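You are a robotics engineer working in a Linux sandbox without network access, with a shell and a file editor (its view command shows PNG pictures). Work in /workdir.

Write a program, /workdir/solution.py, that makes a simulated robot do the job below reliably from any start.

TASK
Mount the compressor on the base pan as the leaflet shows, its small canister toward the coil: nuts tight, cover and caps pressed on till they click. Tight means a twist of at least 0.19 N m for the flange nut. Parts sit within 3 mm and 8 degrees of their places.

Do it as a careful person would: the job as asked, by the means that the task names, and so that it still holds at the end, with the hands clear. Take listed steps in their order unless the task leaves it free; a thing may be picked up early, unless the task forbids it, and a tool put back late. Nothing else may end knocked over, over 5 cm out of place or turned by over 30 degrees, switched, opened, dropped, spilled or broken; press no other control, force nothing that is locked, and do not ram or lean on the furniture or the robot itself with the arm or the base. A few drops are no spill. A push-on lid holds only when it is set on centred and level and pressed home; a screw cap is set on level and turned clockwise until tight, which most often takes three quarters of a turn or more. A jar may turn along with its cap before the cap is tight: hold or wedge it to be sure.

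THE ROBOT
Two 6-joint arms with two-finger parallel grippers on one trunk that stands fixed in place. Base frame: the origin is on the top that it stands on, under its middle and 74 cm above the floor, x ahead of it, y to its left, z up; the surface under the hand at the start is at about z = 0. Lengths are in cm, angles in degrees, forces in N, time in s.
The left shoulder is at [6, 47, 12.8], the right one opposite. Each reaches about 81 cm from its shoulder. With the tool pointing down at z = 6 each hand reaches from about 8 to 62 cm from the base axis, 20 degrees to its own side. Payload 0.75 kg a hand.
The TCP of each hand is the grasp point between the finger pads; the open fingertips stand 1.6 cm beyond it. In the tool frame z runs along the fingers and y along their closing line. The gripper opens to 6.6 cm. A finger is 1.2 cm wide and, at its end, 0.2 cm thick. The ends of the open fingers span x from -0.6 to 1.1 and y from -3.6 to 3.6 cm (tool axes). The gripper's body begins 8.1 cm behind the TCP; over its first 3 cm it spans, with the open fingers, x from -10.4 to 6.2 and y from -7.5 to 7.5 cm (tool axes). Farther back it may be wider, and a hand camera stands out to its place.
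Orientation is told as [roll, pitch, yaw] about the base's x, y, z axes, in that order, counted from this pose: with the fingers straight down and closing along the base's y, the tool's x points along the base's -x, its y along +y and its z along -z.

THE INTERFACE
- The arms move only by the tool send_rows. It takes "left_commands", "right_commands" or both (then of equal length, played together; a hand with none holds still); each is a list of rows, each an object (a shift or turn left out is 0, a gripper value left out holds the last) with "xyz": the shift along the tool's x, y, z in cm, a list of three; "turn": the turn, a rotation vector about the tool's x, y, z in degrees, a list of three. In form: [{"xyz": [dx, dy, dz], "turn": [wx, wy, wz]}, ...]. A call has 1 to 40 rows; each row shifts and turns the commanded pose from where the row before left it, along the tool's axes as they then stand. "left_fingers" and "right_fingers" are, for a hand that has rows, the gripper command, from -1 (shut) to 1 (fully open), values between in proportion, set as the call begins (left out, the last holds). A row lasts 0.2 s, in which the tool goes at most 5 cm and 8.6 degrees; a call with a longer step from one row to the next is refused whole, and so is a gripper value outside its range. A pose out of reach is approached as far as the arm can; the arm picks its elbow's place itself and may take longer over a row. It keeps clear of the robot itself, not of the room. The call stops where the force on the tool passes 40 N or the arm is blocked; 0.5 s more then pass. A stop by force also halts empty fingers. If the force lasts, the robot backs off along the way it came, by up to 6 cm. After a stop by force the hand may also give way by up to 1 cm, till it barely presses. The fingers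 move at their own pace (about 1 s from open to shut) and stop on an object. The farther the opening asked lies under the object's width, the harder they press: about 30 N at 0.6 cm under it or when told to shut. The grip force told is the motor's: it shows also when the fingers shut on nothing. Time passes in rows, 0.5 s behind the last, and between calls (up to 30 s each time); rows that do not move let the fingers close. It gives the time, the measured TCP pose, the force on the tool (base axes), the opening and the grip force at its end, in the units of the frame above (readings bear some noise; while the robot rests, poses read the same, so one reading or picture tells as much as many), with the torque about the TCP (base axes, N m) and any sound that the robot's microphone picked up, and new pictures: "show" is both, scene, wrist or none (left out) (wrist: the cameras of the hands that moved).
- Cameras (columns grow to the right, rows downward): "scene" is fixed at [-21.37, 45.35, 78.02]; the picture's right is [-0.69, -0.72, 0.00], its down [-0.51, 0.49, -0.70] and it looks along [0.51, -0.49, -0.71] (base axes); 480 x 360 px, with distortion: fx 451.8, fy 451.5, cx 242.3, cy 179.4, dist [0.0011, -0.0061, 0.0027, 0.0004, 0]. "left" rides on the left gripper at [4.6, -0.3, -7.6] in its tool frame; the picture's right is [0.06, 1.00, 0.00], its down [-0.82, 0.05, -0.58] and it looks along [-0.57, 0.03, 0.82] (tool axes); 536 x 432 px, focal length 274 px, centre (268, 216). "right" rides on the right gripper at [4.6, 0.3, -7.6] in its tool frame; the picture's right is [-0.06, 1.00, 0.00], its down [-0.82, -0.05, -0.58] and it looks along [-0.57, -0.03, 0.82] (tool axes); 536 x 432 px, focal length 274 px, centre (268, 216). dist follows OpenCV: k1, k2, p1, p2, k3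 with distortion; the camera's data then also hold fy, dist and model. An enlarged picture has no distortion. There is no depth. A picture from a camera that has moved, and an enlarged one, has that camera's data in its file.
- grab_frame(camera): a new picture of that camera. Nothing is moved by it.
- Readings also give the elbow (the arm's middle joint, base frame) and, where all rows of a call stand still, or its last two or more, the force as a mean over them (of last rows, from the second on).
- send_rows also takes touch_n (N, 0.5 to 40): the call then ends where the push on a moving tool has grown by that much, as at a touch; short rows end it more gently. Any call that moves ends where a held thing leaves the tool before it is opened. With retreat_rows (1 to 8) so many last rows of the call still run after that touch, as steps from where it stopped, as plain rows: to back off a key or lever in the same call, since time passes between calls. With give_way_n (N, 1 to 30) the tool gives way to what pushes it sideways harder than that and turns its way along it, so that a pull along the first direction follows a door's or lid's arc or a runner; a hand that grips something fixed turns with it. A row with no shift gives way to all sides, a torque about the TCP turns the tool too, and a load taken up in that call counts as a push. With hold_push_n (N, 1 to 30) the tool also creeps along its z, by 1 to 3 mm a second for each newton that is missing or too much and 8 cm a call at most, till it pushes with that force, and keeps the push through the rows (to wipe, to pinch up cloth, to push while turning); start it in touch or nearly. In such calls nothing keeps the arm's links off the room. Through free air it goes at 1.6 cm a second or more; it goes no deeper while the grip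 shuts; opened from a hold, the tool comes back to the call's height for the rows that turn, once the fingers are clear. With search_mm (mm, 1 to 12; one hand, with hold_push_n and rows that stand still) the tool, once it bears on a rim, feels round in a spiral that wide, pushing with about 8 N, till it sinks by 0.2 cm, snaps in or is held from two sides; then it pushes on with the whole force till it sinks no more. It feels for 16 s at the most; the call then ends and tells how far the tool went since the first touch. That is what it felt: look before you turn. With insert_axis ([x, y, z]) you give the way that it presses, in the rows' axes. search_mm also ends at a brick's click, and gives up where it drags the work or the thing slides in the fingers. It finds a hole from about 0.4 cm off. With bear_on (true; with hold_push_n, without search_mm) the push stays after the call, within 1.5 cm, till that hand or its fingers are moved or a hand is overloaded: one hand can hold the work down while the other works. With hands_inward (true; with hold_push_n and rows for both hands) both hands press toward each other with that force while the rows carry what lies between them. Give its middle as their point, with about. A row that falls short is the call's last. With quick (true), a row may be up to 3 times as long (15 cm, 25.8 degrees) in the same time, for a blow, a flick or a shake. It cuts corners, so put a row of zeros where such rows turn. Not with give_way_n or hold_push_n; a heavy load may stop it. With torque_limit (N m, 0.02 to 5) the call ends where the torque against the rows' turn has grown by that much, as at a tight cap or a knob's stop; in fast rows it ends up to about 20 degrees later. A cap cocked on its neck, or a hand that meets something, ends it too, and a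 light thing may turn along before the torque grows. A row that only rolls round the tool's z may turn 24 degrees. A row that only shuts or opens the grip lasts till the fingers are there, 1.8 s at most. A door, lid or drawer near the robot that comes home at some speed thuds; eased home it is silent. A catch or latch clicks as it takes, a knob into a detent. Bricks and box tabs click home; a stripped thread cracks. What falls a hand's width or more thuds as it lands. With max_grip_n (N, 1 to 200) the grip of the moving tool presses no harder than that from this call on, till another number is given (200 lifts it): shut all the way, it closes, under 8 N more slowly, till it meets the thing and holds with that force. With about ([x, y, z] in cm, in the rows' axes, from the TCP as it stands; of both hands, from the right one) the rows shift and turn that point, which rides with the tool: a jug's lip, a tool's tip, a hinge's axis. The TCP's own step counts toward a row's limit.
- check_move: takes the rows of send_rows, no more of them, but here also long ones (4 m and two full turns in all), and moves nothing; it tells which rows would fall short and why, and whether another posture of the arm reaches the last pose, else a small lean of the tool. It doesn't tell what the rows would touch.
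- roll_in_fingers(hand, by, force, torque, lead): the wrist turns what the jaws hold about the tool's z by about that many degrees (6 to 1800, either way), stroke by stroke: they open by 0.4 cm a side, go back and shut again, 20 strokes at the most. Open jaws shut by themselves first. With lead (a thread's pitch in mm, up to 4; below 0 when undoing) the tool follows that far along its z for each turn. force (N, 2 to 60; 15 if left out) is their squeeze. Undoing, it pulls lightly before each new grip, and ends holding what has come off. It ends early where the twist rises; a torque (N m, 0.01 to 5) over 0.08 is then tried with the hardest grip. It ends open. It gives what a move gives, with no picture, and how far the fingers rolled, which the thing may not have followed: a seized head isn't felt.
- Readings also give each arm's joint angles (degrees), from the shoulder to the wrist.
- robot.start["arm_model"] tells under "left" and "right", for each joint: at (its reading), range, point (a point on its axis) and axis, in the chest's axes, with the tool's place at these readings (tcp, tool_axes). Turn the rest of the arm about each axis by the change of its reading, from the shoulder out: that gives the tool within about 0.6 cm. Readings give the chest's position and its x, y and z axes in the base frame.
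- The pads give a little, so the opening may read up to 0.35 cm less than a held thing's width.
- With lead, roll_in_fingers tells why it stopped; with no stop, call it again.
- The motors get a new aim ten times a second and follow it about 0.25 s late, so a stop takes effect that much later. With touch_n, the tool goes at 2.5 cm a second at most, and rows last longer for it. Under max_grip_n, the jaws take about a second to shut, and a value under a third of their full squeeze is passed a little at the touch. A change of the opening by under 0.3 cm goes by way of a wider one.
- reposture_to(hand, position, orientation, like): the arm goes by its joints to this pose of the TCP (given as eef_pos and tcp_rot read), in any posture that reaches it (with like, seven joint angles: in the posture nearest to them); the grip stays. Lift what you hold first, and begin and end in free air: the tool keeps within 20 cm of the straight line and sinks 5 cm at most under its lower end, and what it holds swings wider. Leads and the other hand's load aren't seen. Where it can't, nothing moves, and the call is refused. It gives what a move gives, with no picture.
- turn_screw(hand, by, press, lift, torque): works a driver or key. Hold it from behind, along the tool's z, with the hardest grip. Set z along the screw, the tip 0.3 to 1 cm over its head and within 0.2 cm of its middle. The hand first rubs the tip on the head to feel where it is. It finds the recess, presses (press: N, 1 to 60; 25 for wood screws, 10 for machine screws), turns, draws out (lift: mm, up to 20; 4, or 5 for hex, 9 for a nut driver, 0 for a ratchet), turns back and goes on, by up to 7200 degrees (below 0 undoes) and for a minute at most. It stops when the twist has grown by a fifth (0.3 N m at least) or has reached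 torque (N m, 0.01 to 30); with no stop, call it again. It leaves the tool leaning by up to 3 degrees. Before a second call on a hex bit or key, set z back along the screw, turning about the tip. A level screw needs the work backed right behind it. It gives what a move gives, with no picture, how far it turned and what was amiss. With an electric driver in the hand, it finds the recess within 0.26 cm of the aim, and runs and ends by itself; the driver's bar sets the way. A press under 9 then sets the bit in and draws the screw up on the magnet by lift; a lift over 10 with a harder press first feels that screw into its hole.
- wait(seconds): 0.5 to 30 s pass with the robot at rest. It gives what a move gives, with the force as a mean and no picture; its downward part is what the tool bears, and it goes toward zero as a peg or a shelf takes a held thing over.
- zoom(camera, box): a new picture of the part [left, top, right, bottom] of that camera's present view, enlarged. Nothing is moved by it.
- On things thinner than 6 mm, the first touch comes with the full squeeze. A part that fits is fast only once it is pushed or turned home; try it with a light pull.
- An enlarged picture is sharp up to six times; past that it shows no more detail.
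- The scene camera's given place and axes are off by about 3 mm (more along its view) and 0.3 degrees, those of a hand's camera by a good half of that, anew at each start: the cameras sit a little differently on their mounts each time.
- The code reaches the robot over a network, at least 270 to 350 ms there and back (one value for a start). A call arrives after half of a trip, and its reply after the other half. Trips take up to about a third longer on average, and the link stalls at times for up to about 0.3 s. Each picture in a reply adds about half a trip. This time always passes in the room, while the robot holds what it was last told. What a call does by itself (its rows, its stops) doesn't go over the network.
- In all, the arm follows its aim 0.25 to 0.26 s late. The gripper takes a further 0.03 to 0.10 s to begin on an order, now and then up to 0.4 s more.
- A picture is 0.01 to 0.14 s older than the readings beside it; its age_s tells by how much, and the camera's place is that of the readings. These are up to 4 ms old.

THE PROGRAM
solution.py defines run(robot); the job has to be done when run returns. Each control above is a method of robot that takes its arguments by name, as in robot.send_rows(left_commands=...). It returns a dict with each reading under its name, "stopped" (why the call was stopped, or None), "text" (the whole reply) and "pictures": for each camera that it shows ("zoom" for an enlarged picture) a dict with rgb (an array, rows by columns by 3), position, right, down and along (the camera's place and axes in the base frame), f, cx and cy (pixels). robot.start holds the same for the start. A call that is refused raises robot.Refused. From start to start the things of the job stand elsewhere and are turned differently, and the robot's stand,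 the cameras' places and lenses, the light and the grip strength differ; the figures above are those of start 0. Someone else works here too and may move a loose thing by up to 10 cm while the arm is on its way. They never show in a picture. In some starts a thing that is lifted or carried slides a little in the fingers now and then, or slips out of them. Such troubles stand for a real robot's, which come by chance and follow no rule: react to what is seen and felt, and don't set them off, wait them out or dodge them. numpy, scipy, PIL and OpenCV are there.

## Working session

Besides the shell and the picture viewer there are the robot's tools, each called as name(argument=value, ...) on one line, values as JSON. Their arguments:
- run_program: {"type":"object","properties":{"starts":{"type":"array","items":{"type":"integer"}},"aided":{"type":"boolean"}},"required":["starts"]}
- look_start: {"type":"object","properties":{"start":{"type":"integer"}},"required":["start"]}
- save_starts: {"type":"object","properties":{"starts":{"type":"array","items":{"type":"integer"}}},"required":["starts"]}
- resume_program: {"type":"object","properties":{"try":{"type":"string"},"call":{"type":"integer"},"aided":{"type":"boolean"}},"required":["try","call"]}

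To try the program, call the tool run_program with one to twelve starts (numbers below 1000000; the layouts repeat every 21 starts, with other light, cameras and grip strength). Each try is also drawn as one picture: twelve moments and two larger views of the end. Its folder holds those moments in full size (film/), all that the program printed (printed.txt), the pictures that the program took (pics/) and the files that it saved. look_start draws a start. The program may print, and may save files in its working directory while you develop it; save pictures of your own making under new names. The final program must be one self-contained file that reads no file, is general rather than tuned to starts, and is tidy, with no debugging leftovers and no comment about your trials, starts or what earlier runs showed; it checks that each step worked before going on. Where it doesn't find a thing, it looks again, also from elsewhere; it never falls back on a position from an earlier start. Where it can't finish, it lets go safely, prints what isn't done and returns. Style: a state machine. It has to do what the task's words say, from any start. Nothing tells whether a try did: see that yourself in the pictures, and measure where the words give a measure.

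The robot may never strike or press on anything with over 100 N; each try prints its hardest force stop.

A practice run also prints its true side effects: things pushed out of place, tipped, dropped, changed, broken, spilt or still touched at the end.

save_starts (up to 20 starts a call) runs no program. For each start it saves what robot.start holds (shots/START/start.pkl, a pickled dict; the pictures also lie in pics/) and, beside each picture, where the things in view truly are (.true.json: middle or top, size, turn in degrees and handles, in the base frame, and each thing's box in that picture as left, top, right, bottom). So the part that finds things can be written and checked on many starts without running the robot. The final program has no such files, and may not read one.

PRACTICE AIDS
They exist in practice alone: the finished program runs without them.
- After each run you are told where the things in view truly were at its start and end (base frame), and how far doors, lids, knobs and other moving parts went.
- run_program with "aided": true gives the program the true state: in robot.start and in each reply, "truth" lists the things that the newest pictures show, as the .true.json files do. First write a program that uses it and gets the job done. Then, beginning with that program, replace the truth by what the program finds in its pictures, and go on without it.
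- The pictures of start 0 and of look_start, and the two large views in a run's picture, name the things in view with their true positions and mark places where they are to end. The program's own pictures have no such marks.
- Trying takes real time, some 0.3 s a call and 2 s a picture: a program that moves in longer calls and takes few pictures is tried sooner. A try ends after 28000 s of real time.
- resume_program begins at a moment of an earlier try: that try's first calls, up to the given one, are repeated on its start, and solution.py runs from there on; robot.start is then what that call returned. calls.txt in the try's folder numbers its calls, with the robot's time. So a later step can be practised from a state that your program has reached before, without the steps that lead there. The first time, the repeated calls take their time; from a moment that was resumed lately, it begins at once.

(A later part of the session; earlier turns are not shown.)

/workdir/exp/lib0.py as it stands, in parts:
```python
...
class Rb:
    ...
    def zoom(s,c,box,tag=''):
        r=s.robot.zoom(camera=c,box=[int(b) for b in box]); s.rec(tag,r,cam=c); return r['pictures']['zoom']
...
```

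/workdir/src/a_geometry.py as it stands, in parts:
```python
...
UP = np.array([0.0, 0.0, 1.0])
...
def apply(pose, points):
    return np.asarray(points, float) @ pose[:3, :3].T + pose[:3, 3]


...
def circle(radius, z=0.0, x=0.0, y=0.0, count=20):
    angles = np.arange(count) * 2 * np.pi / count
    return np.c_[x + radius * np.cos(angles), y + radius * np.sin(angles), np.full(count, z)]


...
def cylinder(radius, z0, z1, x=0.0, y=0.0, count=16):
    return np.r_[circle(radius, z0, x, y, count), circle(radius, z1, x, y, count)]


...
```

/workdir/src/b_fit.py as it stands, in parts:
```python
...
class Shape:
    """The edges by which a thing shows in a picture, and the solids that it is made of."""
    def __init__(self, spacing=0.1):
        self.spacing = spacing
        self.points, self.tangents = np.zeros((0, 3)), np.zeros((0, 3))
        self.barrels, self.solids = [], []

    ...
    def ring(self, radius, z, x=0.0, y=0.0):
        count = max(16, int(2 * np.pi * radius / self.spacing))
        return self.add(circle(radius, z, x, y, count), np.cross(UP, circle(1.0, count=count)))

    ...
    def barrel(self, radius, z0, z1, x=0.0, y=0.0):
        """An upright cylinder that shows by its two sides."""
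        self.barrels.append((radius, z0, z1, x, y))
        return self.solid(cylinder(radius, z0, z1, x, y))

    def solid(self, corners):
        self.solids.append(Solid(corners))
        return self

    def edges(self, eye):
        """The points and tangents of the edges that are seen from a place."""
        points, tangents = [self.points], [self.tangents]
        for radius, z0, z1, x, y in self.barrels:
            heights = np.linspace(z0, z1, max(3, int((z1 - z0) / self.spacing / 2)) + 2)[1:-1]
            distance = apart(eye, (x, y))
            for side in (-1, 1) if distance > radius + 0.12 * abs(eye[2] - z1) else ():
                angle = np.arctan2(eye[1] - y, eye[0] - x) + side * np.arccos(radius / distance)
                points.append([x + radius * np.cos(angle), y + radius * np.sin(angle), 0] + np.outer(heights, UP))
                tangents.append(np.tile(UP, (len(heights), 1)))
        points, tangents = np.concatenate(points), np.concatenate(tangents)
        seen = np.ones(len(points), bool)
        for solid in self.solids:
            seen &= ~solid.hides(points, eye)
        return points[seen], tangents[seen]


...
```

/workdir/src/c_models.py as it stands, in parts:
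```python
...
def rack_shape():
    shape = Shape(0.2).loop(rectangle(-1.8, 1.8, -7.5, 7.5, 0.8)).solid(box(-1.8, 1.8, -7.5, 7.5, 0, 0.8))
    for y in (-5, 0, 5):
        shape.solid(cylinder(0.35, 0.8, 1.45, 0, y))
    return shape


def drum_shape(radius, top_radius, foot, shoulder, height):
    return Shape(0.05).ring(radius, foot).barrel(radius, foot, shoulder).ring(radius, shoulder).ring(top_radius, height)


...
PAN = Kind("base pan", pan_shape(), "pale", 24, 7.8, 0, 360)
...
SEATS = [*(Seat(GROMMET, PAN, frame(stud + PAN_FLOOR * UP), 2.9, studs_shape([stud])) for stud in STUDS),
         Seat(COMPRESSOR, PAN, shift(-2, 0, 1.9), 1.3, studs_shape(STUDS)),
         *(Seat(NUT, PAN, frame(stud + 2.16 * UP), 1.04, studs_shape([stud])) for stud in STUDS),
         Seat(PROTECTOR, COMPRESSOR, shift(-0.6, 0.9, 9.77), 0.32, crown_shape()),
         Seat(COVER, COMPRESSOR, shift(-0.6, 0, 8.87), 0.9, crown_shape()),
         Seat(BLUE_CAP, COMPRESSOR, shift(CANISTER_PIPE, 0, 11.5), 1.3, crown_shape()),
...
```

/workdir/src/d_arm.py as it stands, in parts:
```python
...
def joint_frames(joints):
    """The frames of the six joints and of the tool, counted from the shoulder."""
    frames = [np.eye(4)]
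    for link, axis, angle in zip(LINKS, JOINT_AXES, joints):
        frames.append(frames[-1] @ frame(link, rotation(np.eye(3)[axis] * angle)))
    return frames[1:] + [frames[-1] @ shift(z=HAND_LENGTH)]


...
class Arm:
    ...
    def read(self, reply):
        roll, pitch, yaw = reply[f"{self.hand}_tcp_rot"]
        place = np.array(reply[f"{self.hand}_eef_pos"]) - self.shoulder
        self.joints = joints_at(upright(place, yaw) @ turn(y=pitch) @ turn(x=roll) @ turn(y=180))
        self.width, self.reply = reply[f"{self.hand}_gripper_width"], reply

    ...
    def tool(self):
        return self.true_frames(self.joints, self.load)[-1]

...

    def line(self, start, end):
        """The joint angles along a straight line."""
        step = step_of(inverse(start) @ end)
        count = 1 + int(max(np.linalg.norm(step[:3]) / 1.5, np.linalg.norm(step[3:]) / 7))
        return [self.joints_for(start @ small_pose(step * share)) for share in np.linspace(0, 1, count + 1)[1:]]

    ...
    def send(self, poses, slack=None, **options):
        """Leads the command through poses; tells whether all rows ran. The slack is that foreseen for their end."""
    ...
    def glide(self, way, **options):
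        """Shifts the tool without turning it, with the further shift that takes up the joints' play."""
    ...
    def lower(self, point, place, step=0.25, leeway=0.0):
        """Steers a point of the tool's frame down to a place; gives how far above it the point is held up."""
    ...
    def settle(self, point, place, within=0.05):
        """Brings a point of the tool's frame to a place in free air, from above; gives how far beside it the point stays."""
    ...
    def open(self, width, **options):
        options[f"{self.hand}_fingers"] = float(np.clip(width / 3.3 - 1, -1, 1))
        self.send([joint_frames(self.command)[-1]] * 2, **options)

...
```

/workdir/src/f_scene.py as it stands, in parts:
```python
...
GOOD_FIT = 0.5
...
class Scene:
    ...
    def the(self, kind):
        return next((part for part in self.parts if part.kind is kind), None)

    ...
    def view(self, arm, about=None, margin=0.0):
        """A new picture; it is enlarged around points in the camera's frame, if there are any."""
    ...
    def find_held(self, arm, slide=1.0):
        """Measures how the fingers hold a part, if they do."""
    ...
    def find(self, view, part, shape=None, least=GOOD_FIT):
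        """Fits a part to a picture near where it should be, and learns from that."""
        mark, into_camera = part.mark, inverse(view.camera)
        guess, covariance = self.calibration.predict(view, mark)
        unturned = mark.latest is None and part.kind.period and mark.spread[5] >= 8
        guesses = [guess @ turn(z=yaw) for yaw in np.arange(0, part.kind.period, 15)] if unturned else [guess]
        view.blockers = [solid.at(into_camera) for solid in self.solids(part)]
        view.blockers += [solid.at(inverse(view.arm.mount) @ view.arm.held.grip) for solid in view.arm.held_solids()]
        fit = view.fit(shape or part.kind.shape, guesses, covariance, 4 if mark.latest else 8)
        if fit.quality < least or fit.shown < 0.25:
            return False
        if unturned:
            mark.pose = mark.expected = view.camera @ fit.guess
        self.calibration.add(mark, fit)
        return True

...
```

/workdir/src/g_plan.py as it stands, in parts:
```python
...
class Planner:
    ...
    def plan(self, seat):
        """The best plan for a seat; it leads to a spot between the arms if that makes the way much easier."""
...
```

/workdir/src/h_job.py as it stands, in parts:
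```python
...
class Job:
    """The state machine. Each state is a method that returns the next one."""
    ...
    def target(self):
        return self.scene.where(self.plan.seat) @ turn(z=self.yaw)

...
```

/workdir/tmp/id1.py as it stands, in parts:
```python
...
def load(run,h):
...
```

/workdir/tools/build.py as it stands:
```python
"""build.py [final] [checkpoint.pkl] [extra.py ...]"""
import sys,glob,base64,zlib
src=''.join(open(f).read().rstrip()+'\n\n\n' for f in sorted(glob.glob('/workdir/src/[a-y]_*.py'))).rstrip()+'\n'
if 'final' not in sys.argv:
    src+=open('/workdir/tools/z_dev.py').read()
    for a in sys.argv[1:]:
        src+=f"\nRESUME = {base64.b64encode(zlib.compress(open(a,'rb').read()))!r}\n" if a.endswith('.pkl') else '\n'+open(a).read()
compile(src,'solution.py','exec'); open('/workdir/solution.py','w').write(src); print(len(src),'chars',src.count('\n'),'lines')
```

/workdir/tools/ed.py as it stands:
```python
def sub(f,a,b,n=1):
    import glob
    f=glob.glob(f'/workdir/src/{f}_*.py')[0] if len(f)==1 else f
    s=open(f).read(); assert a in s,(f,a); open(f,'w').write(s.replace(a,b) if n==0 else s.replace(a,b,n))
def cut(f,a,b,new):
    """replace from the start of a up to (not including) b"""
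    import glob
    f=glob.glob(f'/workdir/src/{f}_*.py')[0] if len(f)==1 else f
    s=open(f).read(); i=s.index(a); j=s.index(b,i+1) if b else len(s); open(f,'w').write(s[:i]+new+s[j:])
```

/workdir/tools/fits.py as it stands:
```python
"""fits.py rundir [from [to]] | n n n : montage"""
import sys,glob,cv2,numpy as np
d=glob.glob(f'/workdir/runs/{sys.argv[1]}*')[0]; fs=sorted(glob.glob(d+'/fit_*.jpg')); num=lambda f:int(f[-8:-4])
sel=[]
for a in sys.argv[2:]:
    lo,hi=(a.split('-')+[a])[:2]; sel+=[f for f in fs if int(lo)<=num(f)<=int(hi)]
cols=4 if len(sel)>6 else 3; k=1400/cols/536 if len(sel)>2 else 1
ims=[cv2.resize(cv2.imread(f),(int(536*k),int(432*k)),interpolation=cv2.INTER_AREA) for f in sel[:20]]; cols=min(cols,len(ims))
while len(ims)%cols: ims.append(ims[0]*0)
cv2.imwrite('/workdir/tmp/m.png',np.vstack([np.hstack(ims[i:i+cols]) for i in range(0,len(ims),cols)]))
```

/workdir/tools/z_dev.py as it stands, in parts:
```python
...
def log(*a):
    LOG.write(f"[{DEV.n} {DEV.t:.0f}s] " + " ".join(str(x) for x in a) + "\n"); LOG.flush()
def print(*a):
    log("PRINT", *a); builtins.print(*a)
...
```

View /workdir/tmp/m.png

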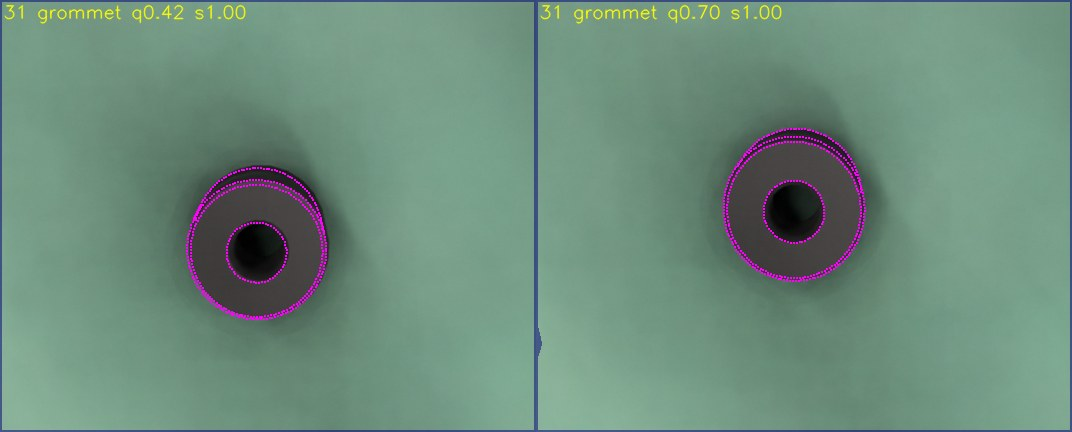

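```bash
cd /workdir && cat tmp/t.py; ls runs/024_start8/pics; python3 -c "
import cv2,numpy as np,glob
fs=sorted(glob.glob('runs/024_start8/pics/*right.png'))[-5:]
ims=[cv2.imread(f) for f in fs]; ims.append(ims[0]*0)
cv2.imwrite('tmp/m.png',np.vstack([np.hstack(ims[:3]),np.hstack(ims[3:])]))"
```

```text
exec(open('/workdir/tools/dev.py').read())
import time
class R:
    def grab_frame(s,camera): return s.next
WANT=[GROMMET]*3+[NUT]*3+[COMPRESSOR,PROTECTOR,COVER,BLUE_CAP,RED_CAP]; ims=[]
for s in (3,5,6,9,14,17):
    L=pickle.load(open(f'runs/013_start{s}/log.pkl','rb')); A={}; r=R(); t=time.time()
    for h in HANDS:
        e=[e for e in L if e['h']==h][0]; r.start=dict(e['reply'],pictures=e['r']['pictures']); A[h]=Arm(r,h); A[h].told_mount=small_pose({'left':np.array([4.645,-.279,-7.679,-28.103,-26.434,83.636]),'right':np.array([4.645,.286,-7.562,-26.908,-28.515,90.211])}[h])
    S=Scene(r,list(A.values())); V=[]
    for a in A.values(): S.find_fingers(a)
    for k in (3,2,4,0,1,8,7,9,5,6):
        r.next=L[k]['r']; v=S.view(A[L[k]['h']]); V.append(v)
        if k==3: S.find_pan(v)
        elif k%5>1: S.find(v,S.the(PAN))
    W=S.sort_out(V); S.find_fixtures(W); S.find_parts(W)
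    T={tuple(t['centre']):t for e in L for t in e['r']['truth']}; out=[]
    for p in S.parts:
        c=min(T,key=lambda c:apart(c,p.middle)); out.append(f"{p.kind.name[:4]}/{T[c]['name'][:3]} {apart(c,p.middle):.1f}"+(f" {wrap(yaw_of(p.pose)-90-T[c]['yaw']):.0f} q{p.mark.latest.quality:.2f}" if p.mark.latest else ''))
    print(s,round(time.time()-t),len(out),out,[(f.corners[f.corners[:,2]<.1].mean(0).round(1)) for f in S.fixtures[9:11]],S.the(RACK).pose[:3,3],[(c,t['yaw']) for c,t in T.items() if t['name'] in('leaflet','nut driver')])
    ims+=[draw(V[k],[],.7) for k in (0,7)]
sheet(ims,4)
000_left.json
000_left.png
000_right.json
000_right.png
000_scene.json
000_scene.png
002_left.json
002_left.png
005_right.json
005_right.png
007_left.json
007_left.png
010_left.json
010_left.png
012_left.json
012_left.png
015_left.json
015_left.png
017_left.json
017_left.png
021_right.json
021_right.png
024_right.json
024_right.png
026_right.json
026_right.png
029_right.json
029_right.png
031_right.json
031_right.png
040_zoom.json
040_zoom.png
```

View /workdir/tmp/m.png

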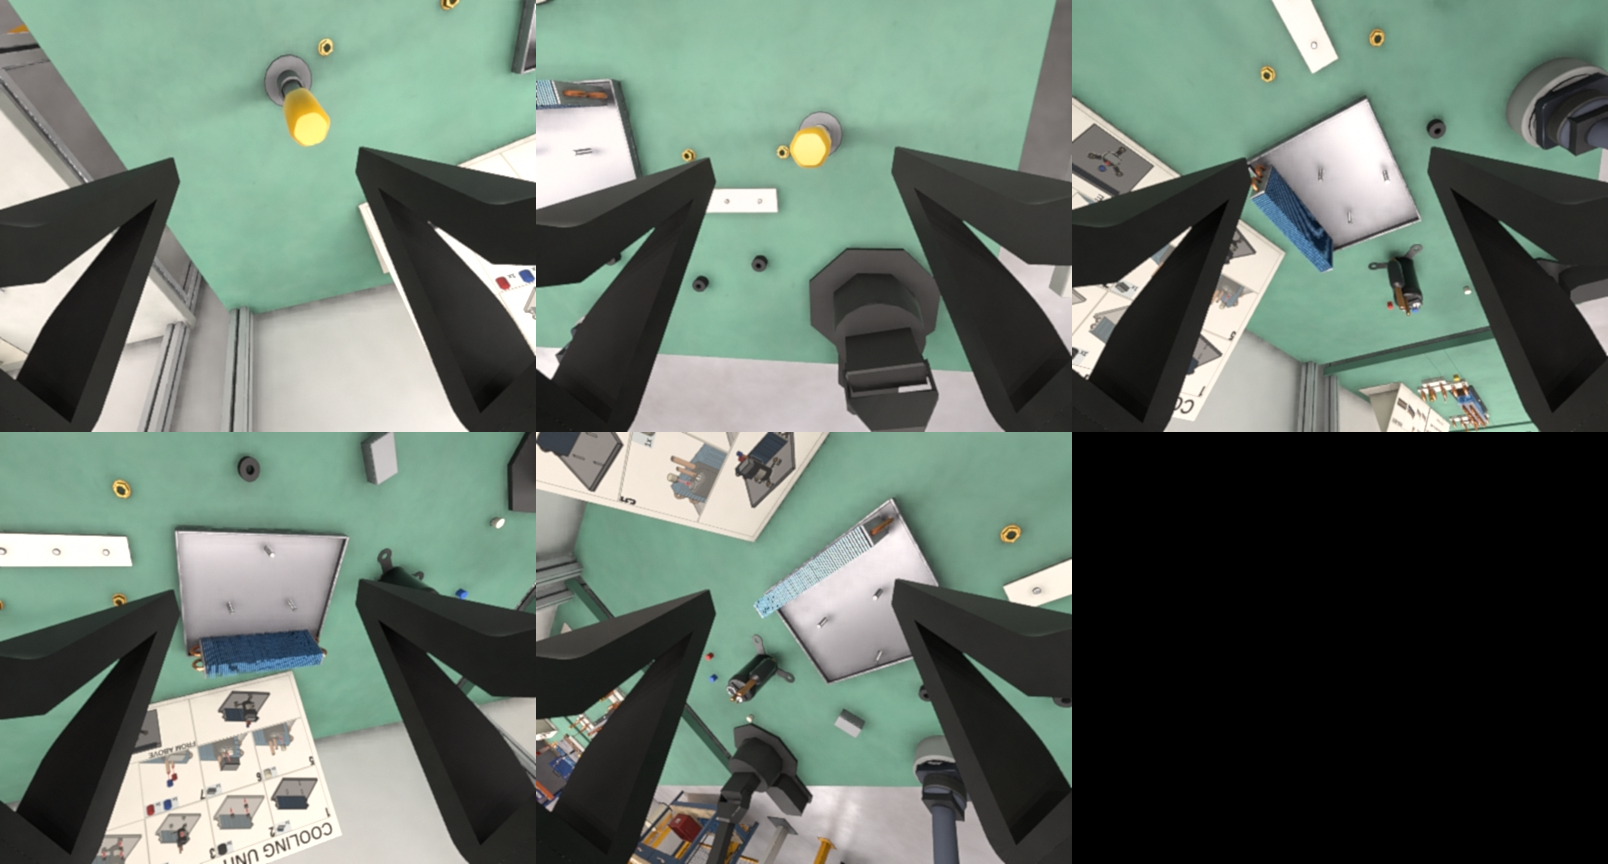

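```bash
cd /workdir && cat > tmp/e.py <<'E'
exec(open('/workdir/tools/ed.py').read())
sub('c','''    for y in (-5, 0, 5):
        shape.solid(cylinder(0.35, 0.8, 1.45, 0, y))
''','''    for y in (-5, 0, 5):
        shape.ring(0.35, 1.45, 0, y).solid(cylinder(0.35, 0.8, 1.45, 0, y))
    for y in (-7.5, 7.5) * 3:  # the short ends weigh as much as the long sides
        shape.line((-1.8, y, 0.8), (1.8, y, 0.8))
''')
sub('f','''        if fit.quality < least or fit.shown < 0.25:
            return False
        if unturned:''','''        if fit.quality < GOOD_FIT + 0.1:
            freer = view.fit(shape or part.kind.shape, [fit.guess], covariance + np.diag(np.repeat([0.4, 2.5], 3) ** 2))
            fit = freer if freer.quality > fit.quality + 0.1 else fit
        if fit.quality < least or fit.shown < 0.25:
            return False
        if unturned:''')
E
python3 tmp/e.py; python3 tools/build.py; python3 tmp/t.py | cut -c1-330
```

```text
75845 chars 1581 lines
3 8 13 ['base/bas 0.2 0 q0.61', 'nut /rub 10.9 82 q0.91', 'comp/com 0.2 1 q0.74', 'term/ter 0.4', 'grom/rub 0.3', 'grom/rub 0.4', 'grom/rub 0.4', 'flan/fla 0.4', 'flan/fla 0.4', 'flan/fla 0.3', 'over/ove 0.3', 'blue/blu 0.0', 'red /red 0.2'] [array([60. , -2.3,  0. ]), array([ 33.5, -38.5,   0. ])] [ 24.215 -24.898   0.077] [((3
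5 6 13 ['base/bas 0.2 -0 q0.65', 'nut /fla 1.4 -137 q0.92', 'comp/com 0.5 -0 q0.64', 'term/ter 0.4', 'grom/rub 0.2', 'grom/rub 0.3', 'grom/rub 0.3', 'flan/fla 0.1', 'flan/fla 0.3', 'flan/fla 0.3', 'over/ove 0.1', 'blue/blu 0.4', 'red /red 0.3'] [array([57.9,  8.6,  0. ]), array([ 32.7, -38.7,   0. ])] [ 23.782 -24.902  -0.008] [
6 6 13 ['base/bas 0.2 1 q0.71', 'nut /fla 11.1 3 q0.86', 'comp/com 0.3 1 q0.65', 'term/ter 0.1', 'grom/rub 0.2', 'grom/rub 0.2', 'grom/rub 0.2', 'flan/fla 0.3', 'flan/fla 0.2', 'flan/fla 0.3', 'over/ove 0.5', 'blue/blu 0.4', 'red /red 0.2'] [array([66., -9.,  0.]), array([ 33.5, -49.5,   0. ])] [ 24.15  -35.606   0.106] [((33.0,
9 10 13 ['base/bas 0.6 1 q0.64', 'nut /rub 4.8 -101 q0.94', 'comp/com 0.2 1 q0.74', 'term/ter 0.7', 'grom/rub 0.9', 'grom/rub 0.4', 'grom/rub 1.0', 'flan/fla 0.9', 'flan/fla 0.9', 'flan/fla 0.8', 'over/ove 0.4', 'blue/blu 0.7', 'red /red 0.4'] [array([63.9,  1.1,  0. ]), array([ 33.7, -28.3,   0. ])] [ 24.657 -14.813  -0.003] [(
14 11 13 ['base/bas 0.6 0 q0.74', 'nut /rub 7.9 116 q0.90', 'comp/com 0.3 -1 q0.72', 'term/ter 0.2', 'grom/rub 1.0', 'grom/rub 0.9', 'grom/rub 0.3', 'flan/fla 0.7', 'flan/fla 0.5', 'flan/fla 0.4', 'over/ove 0.3', 'blue/blu 0.3', 'red /red 0.2'] [array([51., -5.,  0.]), array([ 22.7, -45.7,   0. ])] [ 13.841 -30.674  -0.013] [((2
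17 9 13 ['base/bas 0.4 0 q0.70', 'nut /rub 12.5 -22 q0.97', 'comp/com 1.0 1 q0.79', 'term/ter 0.6', 'grom/rub 0.5', 'grom/rub 0.4', 'grom/rub 0.4', 'flan/fla 0.4', 'flan/fla 0.5', 'flan/fla 0.5', 'over/ove 0.7', 'blue/blu 0.5', 'red /red 0.6'] [array([60., -5.,  0.]), array([ 33. , -38.5,   0. ])] [ 24.47  -24.753   0.012] [((33
```

run_program(starts=[8], aided=true)

```text
start 8: the program ran to its end; ended at 76 s after 31 calls; force stops 0; side effects: none; picture: runs/025_start8/film.png
truly, at the start (base frame, cm): compressor middle [29.0, 24.8, 6.4], turned -174.0 degrees; rubber grommet middle [14.2, -3.3, 0.8], turned -8.0 degrees; rubber grommet middle [13.5, -29.0, 0.8], turned 123.0 degrees; rubber grommet middle [9.4, -18.3, 0.8], turned -144.0 degrees; overload protector middle [18.1, 41.0, 0.7], turned 86.0 degrees; flange nut middle [30.8, -20.0, 0.5], turned -156.0 degrees; flange nut middle [30.9, -33.8, 0.5], turned -163.0 degrees; flange nut middle [17.3, -17.1, 0.5], turned 56.0 degrees; terminal cover middle [11.5, 13.4, 1.2], turned -146.0 degrees; red pipe cap middle [36.8, 38.2, 0.8], turned -4.0 degrees; blue pipe cap middle [31.7, 42.9, 0.8], turned 107.0 degrees; nut driver middle [33.0, -39.0, 9.3], turned -90.0 degrees; base pan middle [31.0, 0.0, 3.9], turned -90.0 degrees; leaflet middle [61.0, -10.7, 13.3], turned -81.0 degrees
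truly, at the end (base frame, cm): compressor middle [29.0, 24.8, 6.4], turned -174.0 degrees; rubber grommet middle [14.2, -3.3, 0.8], turned -8.0 degrees; rubber grommet middle [13.5, -29.0, 0.8], turned 123.0 degrees; rubber grommet middle [9.4, -18.3, 0.8], turned -144.0 degrees; overload protector middle [18.1, 41.0, 0.7], turned 86.0 degrees; flange nut middle [30.8, -20.0, 0.5], turned -156.0 degrees; flange nut middle [30.9, -33.8, 0.5], turned -163.0 degrees; flange nut middle [17.3, -17.1, 0.5], turned 56.0 degrees; terminal cover middle [11.5, 13.4, 1.2], turned -146.0 degrees; blue pipe cap middle [31.7, 42.9, 0.8], turned 107.0 degrees; nut driver middle [33.0, -39.0, 9.3], turned -90.0 degrees; base pan middle [31.0, 0.0, 3.9], turned -90.0 degrees
approach: part not seen
```

```bash
cd /workdir && cat > tools/lg <<'E'
#!/bin/bash
# lg run [from [to]]
awk -v a=${2:-0} -v b=${3:-99999} '{n=substr($1,2)+0; if($1!~/^\[/ || (n>=a&&n<=b))print}' /workdir/runs/$1*/log.txt | sed -E 's/ +/ /g; s/\[ /[/g; s/ shown/ s/; s/ cpu[0-9]+//; s/ [0-9]+s\]/]/' | cut -c1-${W:-170}
E
chmod +x tools/lg; tools/lg 025 27
```

```text
[31] fit grommet q0.44 s1.00 at[14.18 -29.1 0.02] yaw0.0 tilt0.0 moved[0.31 -0.07 0.02 0.01 0. 0.03] truth[13.5, -29.0, 0.8] yaw123.0 tilt0 err[0.68 -0.1 0.02]
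[31] fit grommet q0.52 s1.00 at[14.1 -29.18 0.39] yaw-0.0 tilt2.4 moved[0.24 -0.15 0.39 -1.59 1.77 0.02] truth[13.5, -29.0, 0.8] yaw123.0 tilt0 err[0.63 -0.16 0.39]
[31] PRINT approach: part not seen
```

```bash
cd /workdir && tools/lg 025 0 26 | cut -c1-110; cat > tools/ck.py <<'E'
exec(open('/workdir/tools/dev.py').read())
import json
def load_ck(path,robot=None):
    names={n:v for n,v in globals().items() if isinstance(v,(Kind,type))}; names.update({f"seat{i}":s for i,s in enumerate(SEATS)}); names['robot']=robot
    class U(pickle.Unpickler):
        def persistent_load(s,n): return names[n]
    return U(open(glob.glob(path)[0],'rb')).load()[0]
def load_pic(path):
    path=glob.glob(path)[0]; d=json.load(open(path[:-4]+'.json')); d['rgb']=np.array(Image.open(path).convert('RGB')); return d
E
cat > tmp/a.py <<'E'
exec(open('/workdir/tools/ck.py').read())
for r in ('018','024','025'):
    j=load_ck(f'runs/{r}*/ck_0026_approach.pkl'); print([a.errors.round(2) for a in j.arms][1])
E
python3 tmp/a.py; ls runs/025_start8/pics | tail -2; python3 -c "
import cv2,numpy as np,glob
a=cv2.imread('runs/025_start8/fit_0031.jpg'); b=cv2.imread(glob.glob('runs/025_start8/pics/*zoom.png')[0])
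cv2.imwrite('tmp/m.png',np.hstack([cv2.resize(x[116:336,158:378],None,fx=3,fy=3,interpolation=cv2.INTER_CUBIC) for x in (a,b)]))"
```

```text
[0] STATE survey left w6.6
[2] fit landmark q1.00 s1.00 at[27.77 45.95 30.51] yaw179.8 tilt179.8 moved[-0.15 -0.04 0.52 0.08 -0.02 -0.19]
[4] fit landmark q1.00 s1.00 at[27.96 -45.87 29.86] yaw179.9 tilt179.6 moved[-0.07 0.01 -0.13 0.04 0.05 -0.14]
[26] fit base pan q0.65 s1.00 at[31.22 -0.71 0.28] yaw-1.4 tilt0.4 moved[-0.36 0.22 -0. -0.37 0.03 -1.39] trut
[26] fit base pan q0.66 s0.99 at[31.61 -0.35 0.02] yaw4.8 tilt3.3 moved[0.06 -0.19 -0.26 -2.45 -2.28 5.19] tru
[26] fit base pan q0.68 s0.98 at[31.74 0.17 0.11] yaw-0.1 tilt0.3 moved[0.33 0.12 -0.17 -0.26 -0.19 -0.14] tru
[26] fit base pan q0.72 s1.00 at[31.61 0.44 -0.08] yaw0.8 tilt0.5 moved[0.1 0.12 -0.36 0.37 -0.41 0.05] truth[
[26] fit base pan q0.67 s0.81 at[31.78 0.28 0.13] yaw0.7 tilt0.3 moved[0.38 -0. -0.15 0.07 -0.34 -0.03] truth[
[26] fit base pan q0.71 s0.06 at[31.43 0.36 0.17] yaw0.7 tilt0.1 moved[0.08 0.16 -0.11 0.07 -0.07 0.03] truth[
[26] fit nut rack q0.91 s1.00 at[24.56 -24.8 0.22] yaw-179.5 tilt0.4 moved[0.56 0.2 0.22 -0.35 0.02 15.45] 
[26] fit nut rack q0.88 s1.00 at[24.43 -24.86 0.13] yaw-179.6 tilt0.2 moved[0.03 -0.08 0.13 -0.15 -0.07 0.02] 
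[26] fit nut rack q0.93 s1.00 at[23.94 -24.95 0.08] yaw-179.5 tilt0.4 moved[-0.47 -0.15 0.08 0.15 0.39 0.05] 
[26] fit compressor q0.43 s0.52 at[29.31 24.26 -0.02] yaw-82.1 tilt0.1 moved[-0.69 1.76 -0.02 0.09 0.07 -7.13]
[26] fit compressor q0.57 s0.51 at[29.18 24.43 0.01] yaw-83.3 tilt1.5 moved[-0.82 1.93 0.01 1.16 0.91 -8.25] t
[26] fit compressor q0.76 s1.00 at[29.52 24.16 0.15] yaw-83.3 tilt0.4 moved[-0.03 0.2 0.15 0.14 0.02 -0.18] tr
[26] fit compressor q0.68 s1.00 at[29.83 24.1 0.02] yaw-83.3 tilt0.2 moved[0.26 0.1 0.02 -0.04 -0.04 0.07] tru
[26] STATE choose left w6.6
[26] STATE approach grommet left w6.6 cost1.4 lean10 to seat0
[-0.8  -0.31 -0.12  1.88 -0.98  3.96 -0.15 -0.28 -0.01  0.03  0.01 -0.   -0.01  0.02 -0.   -0.1  -0.07  0.   -0.   -0.    0.    0.    0.    0.  ]
[-1.08 -0.5  -0.21  1.91 -0.77  3.79 -0.23 -0.7   0.07  0.02  0.   -0.   -0.    0.01 -0.01 -0.08 -0.04  0.   -0.02 -0.01  0.01  0.    0.    0.  ]
[-1.4  -0.29 -0.22  1.83 -1.07  3.83 -0.14 -0.38  0.13  0.03  0.01 -0.   -0.01  0.03 -0.02 -0.13 -0.11  0.   -0.03 -0.01  0.02  0.    0.    0.  ]
040_zoom.json
040_zoom.png
```

View /workdir/tmp/m.png

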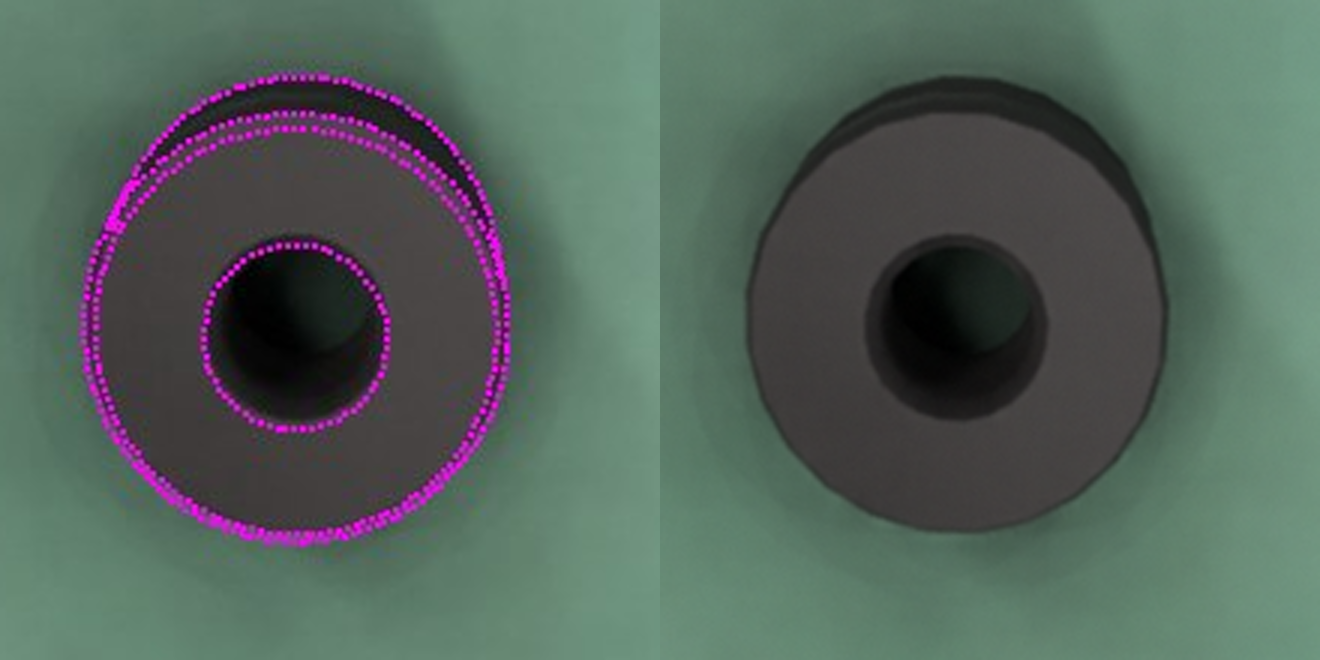

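```bash
cd /workdir && cat > tmp/e.py <<'E'
exec(open('/workdir/tools/ed.py').read())
cut('b','        self.points, self.tangents = np.zeros','    def line(','''        self.points = self.tangents = self.facings = np.zeros((0, 3))
        self.barrels, self.solids = [], []

    def add(self, points, tangents, facings=0.0):
        self.points, self.tangents = np.r_[self.points, points], np.r_[self.tangents, tangents]
        self.facings = np.r_[self.facings, facings * np.ones_like(points)]
        return self

    def ring(self, radius, z, x=0.0, y=0.0, side=0):
        """A level circle; with a side of 1 or -1 only its near or its far half shows."""
        outward = circle(1.0, count=max(16, int(2 * np.pi * radius / self.spacing)))
        return self.add(radius * outward + (x, y, z), np.cross(UP, outward), side * outward)

''')
sub('b','''        points, tangents = [self.points], [self.tangents]
''','''        facing = (self.facings * (eye - self.points)).sum(axis=1) >= 0
        points, tangents = [self.points[facing]], [self.tangents[facing]]
''')
sub('c','''    return Shape(0.05).ring(radius, foot).barrel(radius, foot, shoulder).ring(radius, shoulder).ring(top_radius, height)''',
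'''    shape = Shape(0.05).ring(radius, foot, side=1).barrel(radius, foot, shoulder)
    return shape.ring(radius, shoulder, side=-1).ring(top_radius, height, side=1)''')
E
python3 tmp/e.py; python3 tools/build.py; python3 tools/fits.py 018 44 45 64
```

```text
76177 chars 1585 lines
```

run_program(starts=[8], aided=true)

```text
start 8: the program ran to its end; ended at 120 s after 62 calls; force stops 0; side effects: cp grommet1 is still touched; cp grommet1 does not stay where it was left; picture: runs/026_start8/film.png
truly, at the start (base frame, cm): compressor middle [29.0, 24.8, 6.4], turned -174.0 degrees; rubber grommet middle [14.2, -3.3, 0.8], turned -8.0 degrees; rubber grommet middle [13.5, -29.0, 0.8], turned 123.0 degrees; rubber grommet middle [9.4, -18.3, 0.8], turned -144.0 degrees; overload protector middle [18.1, 41.0, 0.7], turned 86.0 degrees; flange nut middle [30.8, -20.0, 0.5], turned -156.0 degrees; flange nut middle [30.9, -33.8, 0.5], turned -163.0 degrees; flange nut middle [17.3, -17.1, 0.5], turned 56.0 degrees; terminal cover middle [11.5, 13.4, 1.2], turned -146.0 degrees; red pipe cap middle [36.8, 38.2, 0.8], turned -4.0 degrees; blue pipe cap middle [31.7, 42.9, 0.8], turned 107.0 degrees; nut driver middle [33.0, -39.0, 9.3], turned -90.0 degrees; base pan middle [31.0, 0.0, 3.9], turned -90.0 degrees; leaflet middle [61.0, -10.7, 13.3], turned -81.0 degrees
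truly, at the end (base frame, cm): compressor middle [29.0, 24.8, 6.4], turned -174.0 degrees; rubber grommet middle [14.2, -3.3, 0.8], turned -8.0 degrees; rubber grommet middle [32.0, 5.2, 4.2], turned -86.0 degrees; rubber grommet middle [9.4, -18.3, 0.8], turned -144.0 degrees; overload protector middle [18.1, 41.0, 0.7], turned 86.0 degrees; flange nut middle [30.8, -20.0, 0.5], turned -156.0 degrees; flange nut middle [30.9, -33.8, 0.5], turned -163.0 degrees; flange nut middle [17.3, -17.1, 0.5], turned 56.0 degrees; terminal cover middle [11.5, 13.4, 1.2], turned -146.0 degrees; blue pipe cap middle [31.7, 42.9, 0.8], turned 107.0 degrees; base pan middle [31.0, 0.1, 3.9], turned -90.0 degrees; leaflet middle [61.0, -10.7, 13.3], turned -81.0 degrees; nut driver middle [33.0, -39.0, 9.3], turned -90.0 degrees
mouth 0.59
```

```bash
cd /workdir && tools/lg 026 27
```

```text
[31] fit grommet q0.81 s1.00 at[13.85 -29.41 0.27] yaw0.0 tilt0.2 moved[0.44 0.21 0.27 -0.16 0.17 0.04] truth[13.5, -29.0, 0.8] yaw123.0 tilt0 err[0.35 -0.41 0.27]
[31] STATE grasp grommet right w6.62 cost1.3 lean10 to seat0
[34] fit grommet q0.86 s1.00 at[13.84 -29.44 0.06] yaw-0.0 tilt0.1 moved[0.07 0.02 0.06 0.02 0.06 -0.03] truth[13.5, -29.0, 0.8] yaw123.0 tilt0 err[0.34 -0.45 0.06]
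[38] lower 3 miss [-0.03 -0.05 -0.04] lead [0.49 -0.14 0.44 0.02 0.07 0.59]
[38] settle 4 miss [-0.03 -0.05 -0.14] q [65. -9. 140. -1. 61. 0.]
[43] lower 5 miss [-0.03 -0. -0.01] lead [0.26 0.69 0.49 0.14 -0.42 0.34]
[45] fit grommet q0.97 s0.78 at[13.9 -29.48 0.07] yaw0.0 tilt0.8 moved[-0.02 -0.05 0. 0.47 -0.53 -0.03] truth[13.6, -29.0, 0.8] yaw123.0 tilt0 err[0.29 -0.49 0.07]
[45] STATE carry grommet right w2.27
[47] fit grommet q0.97 s0.79 at[13.92 -29.34 2.57] yaw-0.0 tilt0.7 moved[0. 0. -0.01 0.02 -0.07 -0.01] truth[13.7, -28.9, 3.3] yaw123.0 tilt0 err[0.21 -0.44 0.07]
[48] STATE align grommet right w2.27
[49] fit grommet q0.90 s0.79 at[29.99 2.84 5.09] yaw150.5 tilt0.4 moved[-0.01 -0.01 -0. -0.07 0.01 0.01] truth[29.8, 3.3, 5.7] yaw-86.0 tilt1 err[0.19 -0.46 0.19]
[50] fit landmark q0.98 s1.00 at[31.2 -0.47 0.34] yaw0.1 tilt0.3 moved[0.43 0.08 0.06 -0.16 0.24 -0.25] 
[55] lower 4 miss [-0. 0.05 0.17] lead [0.02 0.32 0.4 -0.09 -0.05 0.31]
[56] settle 6 miss [-0.03 0.01 0.06] q [66. 45. 54. -8. 74. -148.]
[56] STATE insert grommet right w2.27
[62] lower 6 miss [-0.06 0. -0.59] lead [0.24 0.97 0.9 0.14 -0.79 0.15]
[62] PRINT mouth 0.59
```

```bash
cd /workdir && cat > tools/mv <<'E'
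#!/bin/bash
awk -v a=${2:-0} -v b=${3:-99999} '{if($1~/^[0-9]/)n=$1+0; if(n>=a&&n<=b)print}' /workdir/runs/$1*/moves.txt | sed -E 's/ +/ /g; s/\[ /[/g; s/, / /g; s/ \{\}//; s/ None \[\]//; s/ t[0-9.]+ / /' | cut -c1-${W:-200}
E
chmod +x tools/mv; tools/mv 026 55 62; python3 tools/fits.py 026 49 50
```

```text
55 r rows1 [-0.14 -0.16 0.16 0. 0. 0. ] pos[31.84 4.51 5.56] F[3.0 7.6 0.8] T[-0.1 0.07 0.06] w2.27 g32.8
 glide [-0.02 -0.01 -0.15] went [-0.04 -0.06 -0.27 -0.06 0.08 -0.01] lead [0.02 0.32 0.4 -0.09 -0.05 0.31]
56 r rows1 [0.22 -0.3 -0.01 0. 0. 0. ] pos[31.87 4.55 5.57] F[-6.2 -13.8 -0.6] T[0.07 0.01 0.07] w2.27 g32.9
 glide [-0. 0.03 -0.03] went [0.03 0.04 0.01 -0.2 0.1 -0.01] lead [0.19 0.92 -0.72 -0.12 0.27 0.43]
57 r rows1 [-0.35 -0.04 -0.05 0. 0. 0. ] pos[31.87 4.57 5.46] F[4.0 8.1 1.7] T[-0.04 0.04 0.05] w2.27 g32.9
 glide [-0.02 0.01 -0.15] went [-0. 0.02 -0.11 0.14 -0.01 -0.29] lead [0.31 0.12 0.67 -0.17 -0.21 0.29]
58 r rows1 [-0.06 -0.01 0.18 0. 0. 0. ] pos[31.83 4.54 5.34] F[4.4 9.4 3.7] T[-0.14 0.11 0.02] w2.27 g32.9
 glide [-0.02 -0. -0.15] went [-0.04 -0.03 -0.12 -0.08 -0.05 -0.02] lead [0.27 0.17 0.7 -0.08 -0.35 0.23]
59 r rows1 [-0.05 -0.01 0.26 0. 0. 0. ] pos[31.83 4.53 5.33] F[5.3 9.4 7.1] T[-0.11 0.09 0.04] w2.27 g33.0
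 glide [0.01 0.01 -0.15] went [-0. -0.01 -0.01 0.12 -0.16 -0.01] lead [0.24 0.46 0.63 0.03 -0.41 0.2 ]
60 r rows1 [-0.06 -0.02 0.27 0. 0. 0. ] pos[31.83 4.52 5.31] F[3.3 8.6 8.6] T[-0.19 0.08 0.04] w2.27 g33.2
 glide [0. 0.02 -0.15] went [-0. -0.01 -0.02 0.06 -0.08 -0.01] lead [0.23 0.68 0.71 0.07 -0.62 0.21]
61 r rows1 [-0.05 -0.01 0.22 0. 0. 0. ] pos[31.84 4.51 5.29] F[2.9 5.7 9.7] T[-0.22 0.18 0.03] w2.27 g33.4
 glide [0. 0. -0.15] went [0.01 -0.01 -0.02 0.14 -0.02 -0.09] lead [0.25 0.87 0.75 0.04 -0.72 0.17]
62 r rows1 [-0.03 -0.01 0.15 0. 0. 0. ] pos[31.88 4.55 5.31] F[2.5 5.3 11.4] T[-0.22 0.11 0.04] w2.27 g32.5
 glide [-0. 0. -0.15] went [0.04 0.04 0.02 0.12 -0.16 -0. ] lead [0.24 0.97 0.9 0.14 -0.79 0.15]
```

View /workdir/tmp/m.png

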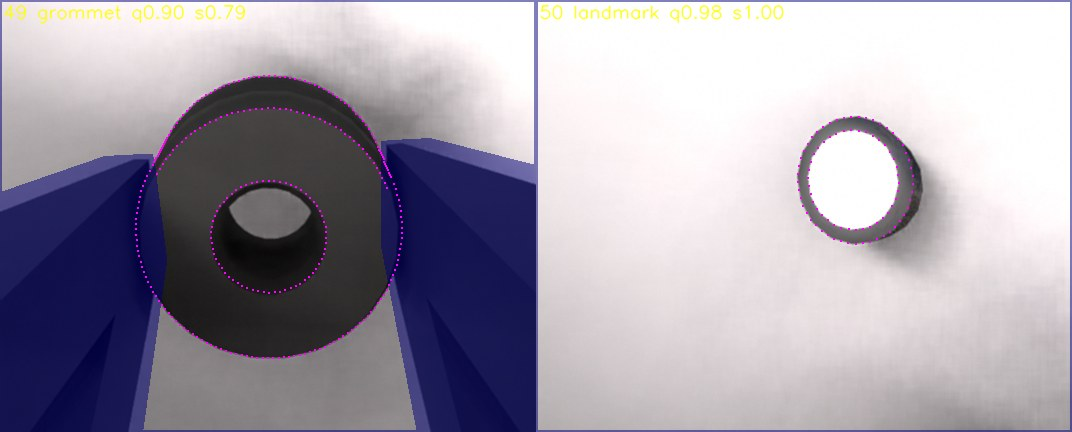

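```bash
cd /workdir && cat > exp/x1.py <<'E'
def insert(self):
    arm, part = self.arm, self.part
    point, place, mouth = part.grip[:3, 3], self.target[:3, 3], self.plan.seat.mouth
    pan=self.scene.the(PAN)
    for dx,dy in [(0,0),(-.07,0),(-.07,-.07),(0,-.07),(-.14,-.07),(-.07,-.14),(-.14,-.14),(-.14,0),(0,-.14),(.07,0),(0,.07),(-.07,.07),(.07,-.07),(-.21,-.07),(-.07,-.21)]:
        p=place+(dx,dy,0)
        arm.settle(point,p+(mouth+.35)*UP,.03)
        tr=[]
        for k in range(7):
            w=p-apply(arm.tool,point); arm.glide(w*((.4,.4,0) if k<1 else 0)-.13*UP); tr.append(apply(arm.tool,point)-place-mouth*UP)
        tr=np.array(tr); i=np.argmax(tr[:,2]<.15)
        log('RES',dx,dy,'touch',tr[i],'end',tr[-1])
        arm.glide(place+(mouth+.6)*UP*1-apply(arm.tool,point)*UP-place*(1,1,0))
Job.insert=insert
E
python3 tools/build.py runs/026_start8/ck_0056_insert.pkl exp/x1.py
```

```text
166747 chars 1602 lines
```

resume_program(try="026_start8", call=56, aided=true)

```text
start 8: the program ran to its end; ended at 404 s after 280 calls; force stops 0; side effects: cp grommet1 is still touched; picture: runs/027_start8/film.png
truly, at the start (base frame, cm): compressor middle [29.0, 24.8, 6.4], turned -174.0 degrees; rubber grommet middle [14.2, -3.3, 0.8], turned -8.0 degrees; rubber grommet middle [13.5, -29.0, 0.8], turned 123.0 degrees; rubber grommet middle [9.4, -18.3, 0.8], turned -144.0 degrees; overload protector middle [18.1, 41.0, 0.7], turned 86.0 degrees; flange nut middle [30.8, -20.0, 0.5], turned -156.0 degrees; flange nut middle [30.9, -33.8, 0.5], turned -163.0 degrees; flange nut middle [17.3, -17.1, 0.5], turned 56.0 degrees; terminal cover middle [11.5, 13.4, 1.2], turned -146.0 degrees; red pipe cap middle [36.8, 38.2,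 0.8], turned -4.0 degrees; blue pipe cap middle [31.7, 42.9, 0.8], turned 107.0 degrees; nut driver middle [33.0, -39.0, 9.3], turned -90.0 degrees; base pan middle [31.0, 0.0, 3.9], turned -90.0 degrees; leaflet middle [61.0, -10.7, 13.3], turned -81.0 degrees
truly, at the end (base frame, cm): compressor middle [29.0, 24.8, 6.4], turned -174.0 degrees; rubber grommet middle [14.2, -3.3, 0.8], turned -8.0 degrees; rubber grommet middle [31.8, 5.1, 5.0], turned -83.0 degrees; rubber grommet middle [9.4, -18.3, 0.8], turned -144.0 degrees; overload protector middle [18.1, 41.0, 0.7], turned 86.0 degrees; flange nut middle [30.9, -33.8, 0.5], turned -163.0 degrees; flange nut middle [17.3, -17.1, 0.5], turned 56.0 degrees; terminal cover middle [11.5, 13.4, 1.2], turned -146.0 degrees; red pipe cap middle [36.8, 38.2, 0.8], turned -4.0 degrees; blue pipe cap middle [31.7, 42.9, 0.8], turned 107.0 degrees; base pan middle [31.0, 0.0, 3.9], turned -90.0 degrees; leaflet middle [61.0, -10.7, 13.3], turned -81.0 degrees; nut driver middle [33.0, -39.0, 9.3], turned -90.0 degrees
```

```bash
cd /workdir && ls runs | tail -1; tools/lg 027 | grep -v -e lower -e settle
```

```text
027_start8
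[56] STATE insert grommet right w2.27
[69] RES 0 0 touch [0.05 0.01 0.12] end [0.09 0.08 0.13]
[83] RES -0.07 0 touch [-0.09 -0.06 0.08] end [-0.01 -0.08 0.02]
[102] RES -0.07 -0.07 touch [-0.1 0.04 0.13] end [-0.07 0.07 0.13]
[122] RES 0 -0.07 touch [0.08 -0.08 0.08] end [0.08 -0.08 0.04]
[147] RES -0.14 -0.07 touch [-0. -0.02 0.08] end [0.01 -0.03 0.06]
[171] RES -0.07 -0.14 touch [0.08 -0.22 -0. ] end [0.07 -0.19 -0.04]
[187] RES -0.14 -0.14 touch [0.02 -0.21 0.01] end [0.05 -0.14 -0.31]
[212] RES -0.14 0 touch [-0.1 -0.03 0.09] end [-0.01 -0.05 -0. ]
[225] RES 0 -0.14 touch [0.09 -0.22 0.1 ] end [0.08 -0.13 -0.2 ]
[237] RES 0.07 0 touch [0.19 0.07 0.15] end [0.2 0.08 0.15]
[258] RES 0 0.07 touch [-0.06 0.05 0.13] end [-0. 0.04 0.1 ]
[279] RES -0.07 0.07 touch [0.09 0.04 0.1 ] end [0.1 0.03 0.08]
[294] RES 0.07 -0.07 touch [-0.02 -0.1 0.08] end [0.01 -0.1 -0.47]
[317] RES -0.21 -0.07 touch [-0.21 -0.01 0.12] end [-0.19 0.01 0.12]
[335] RES -0.07 -0.21 touch [-0.05 -0.21 0.12] end [-0.01 -0.18 -0.35]
```

```bash
cd /workdir && cat > exp/x2.py <<'E'
def insert(self):
    arm, part = self.arm, self.part
    point, place, mouth = part.grip[:3, 3], self.target[:3, 3], self.plan.seat.mouth
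    for dx,dy,mm,f in [(0,0,3,6),(0,0,6,6),(.2,-.15,6,6),(-.2,-.15,6,6),(0,-.35,6,6),(.15,0,10,3)]:
        p=place+(dx,dy,0)
        arm.settle(point,p+(mouth+.35)*UP,.05)
        arm.lower(point,p+(mouth+.05)*UP,.15)
        a=apply(arm.tool,point)-place-mouth*UP
        arm.send([joint_frames(arm.command)[-1]]*3,hold_push_n=f,search_mm=mm,insert_axis=(-UP@arm.tool[:3,:3]).tolist())
        log('RES',dx,dy,mm,'touch',a,'end',apply(arm.tool,point)-place-mouth*UP, arm.reply['text'].split('\n')[0], arm.reply['stopped'])
        self.scene.find_held(arm); log([t for t in DEV.truth if 'pan' in t['name']])
        arm.slack=np.zeros(6)
        arm.glide((place[2]+mouth+.6-apply(arm.tool,point)[2])*UP)
Job.insert=insert
E
python3 tools/build.py runs/026_start8/ck_0056_insert.pkl exp/x2.py
```

```text
166824 chars 1602 lines
```

resume_program(try="026_start8", call=56, aided=true)

```text
start 8: the program ran to its end; ended at 289 s after 86 calls; force stops 0; side effects: cp grommet1 is still touched; picture: runs/028_start8/film.png
truly, at the start (base frame, cm): compressor middle [29.0, 24.8, 6.4], turned -174.0 degrees; rubber grommet middle [14.2, -3.3, 0.8], turned -8.0 degrees; rubber grommet middle [13.5, -29.0, 0.8], turned 123.0 degrees; rubber grommet middle [9.4, -18.3, 0.8], turned -144.0 degrees; overload protector middle [18.1, 41.0, 0.7], turned 86.0 degrees; flange nut middle [30.8, -20.0, 0.5], turned -156.0 degrees; flange nut middle [30.9, -33.8, 0.5], turned -163.0 degrees; flange nut middle [17.3, -17.1, 0.5], turned 56.0 degrees; terminal cover middle [11.5, 13.4, 1.2], turned -146.0 degrees; red pipe cap middle [36.8, 38.2, 0.8], turned -4.0 degrees; blue pipe cap middle [31.7, 42.9, 0.8], turned 107.0 degrees; nut driver middle [33.0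, -39.0, 9.3], turned -90.0 degrees; base pan middle [31.0, 0.0, 3.9], turned -90.0 degrees; leaflet middle [61.0, -10.7, 13.3], turned -81.0 degrees
truly, at the end (base frame, cm): compressor middle [29.0, 24.8, 6.4], turned -174.0 degrees; rubber grommet middle [14.2, -3.3, 0.8], turned -8.0 degrees; rubber grommet middle [32.0, 5.6, 4.4], turned -78.0 degrees; rubber grommet middle [9.4, -18.3, 0.8], turned -144.0 degrees; overload protector middle [18.1, 41.0, 0.7], turned 86.0 degrees; flange nut middle [30.9, -33.8, 0.5], turned -163.0 degrees; flange nut middle [17.3, -17.1, 0.5], turned 56.0 degrees; terminal cover middle [11.5, 13.4, 1.2], turned -146.0 degrees; red pipe cap middle [36.8, 38.2, 0.8], turned -4.0 degrees; blue pipe cap middle [31.7, 42.9, 0.8], turned 107.0 degrees; base pan middle [31.0, 1.4, 3.9], turned -89.0 degrees; leaflet middle [61.0, -10.7, 13.3], turned -81.0 degrees; nut driver middle [33.0, -39.0, 9.3], turned -90.0 degrees
```

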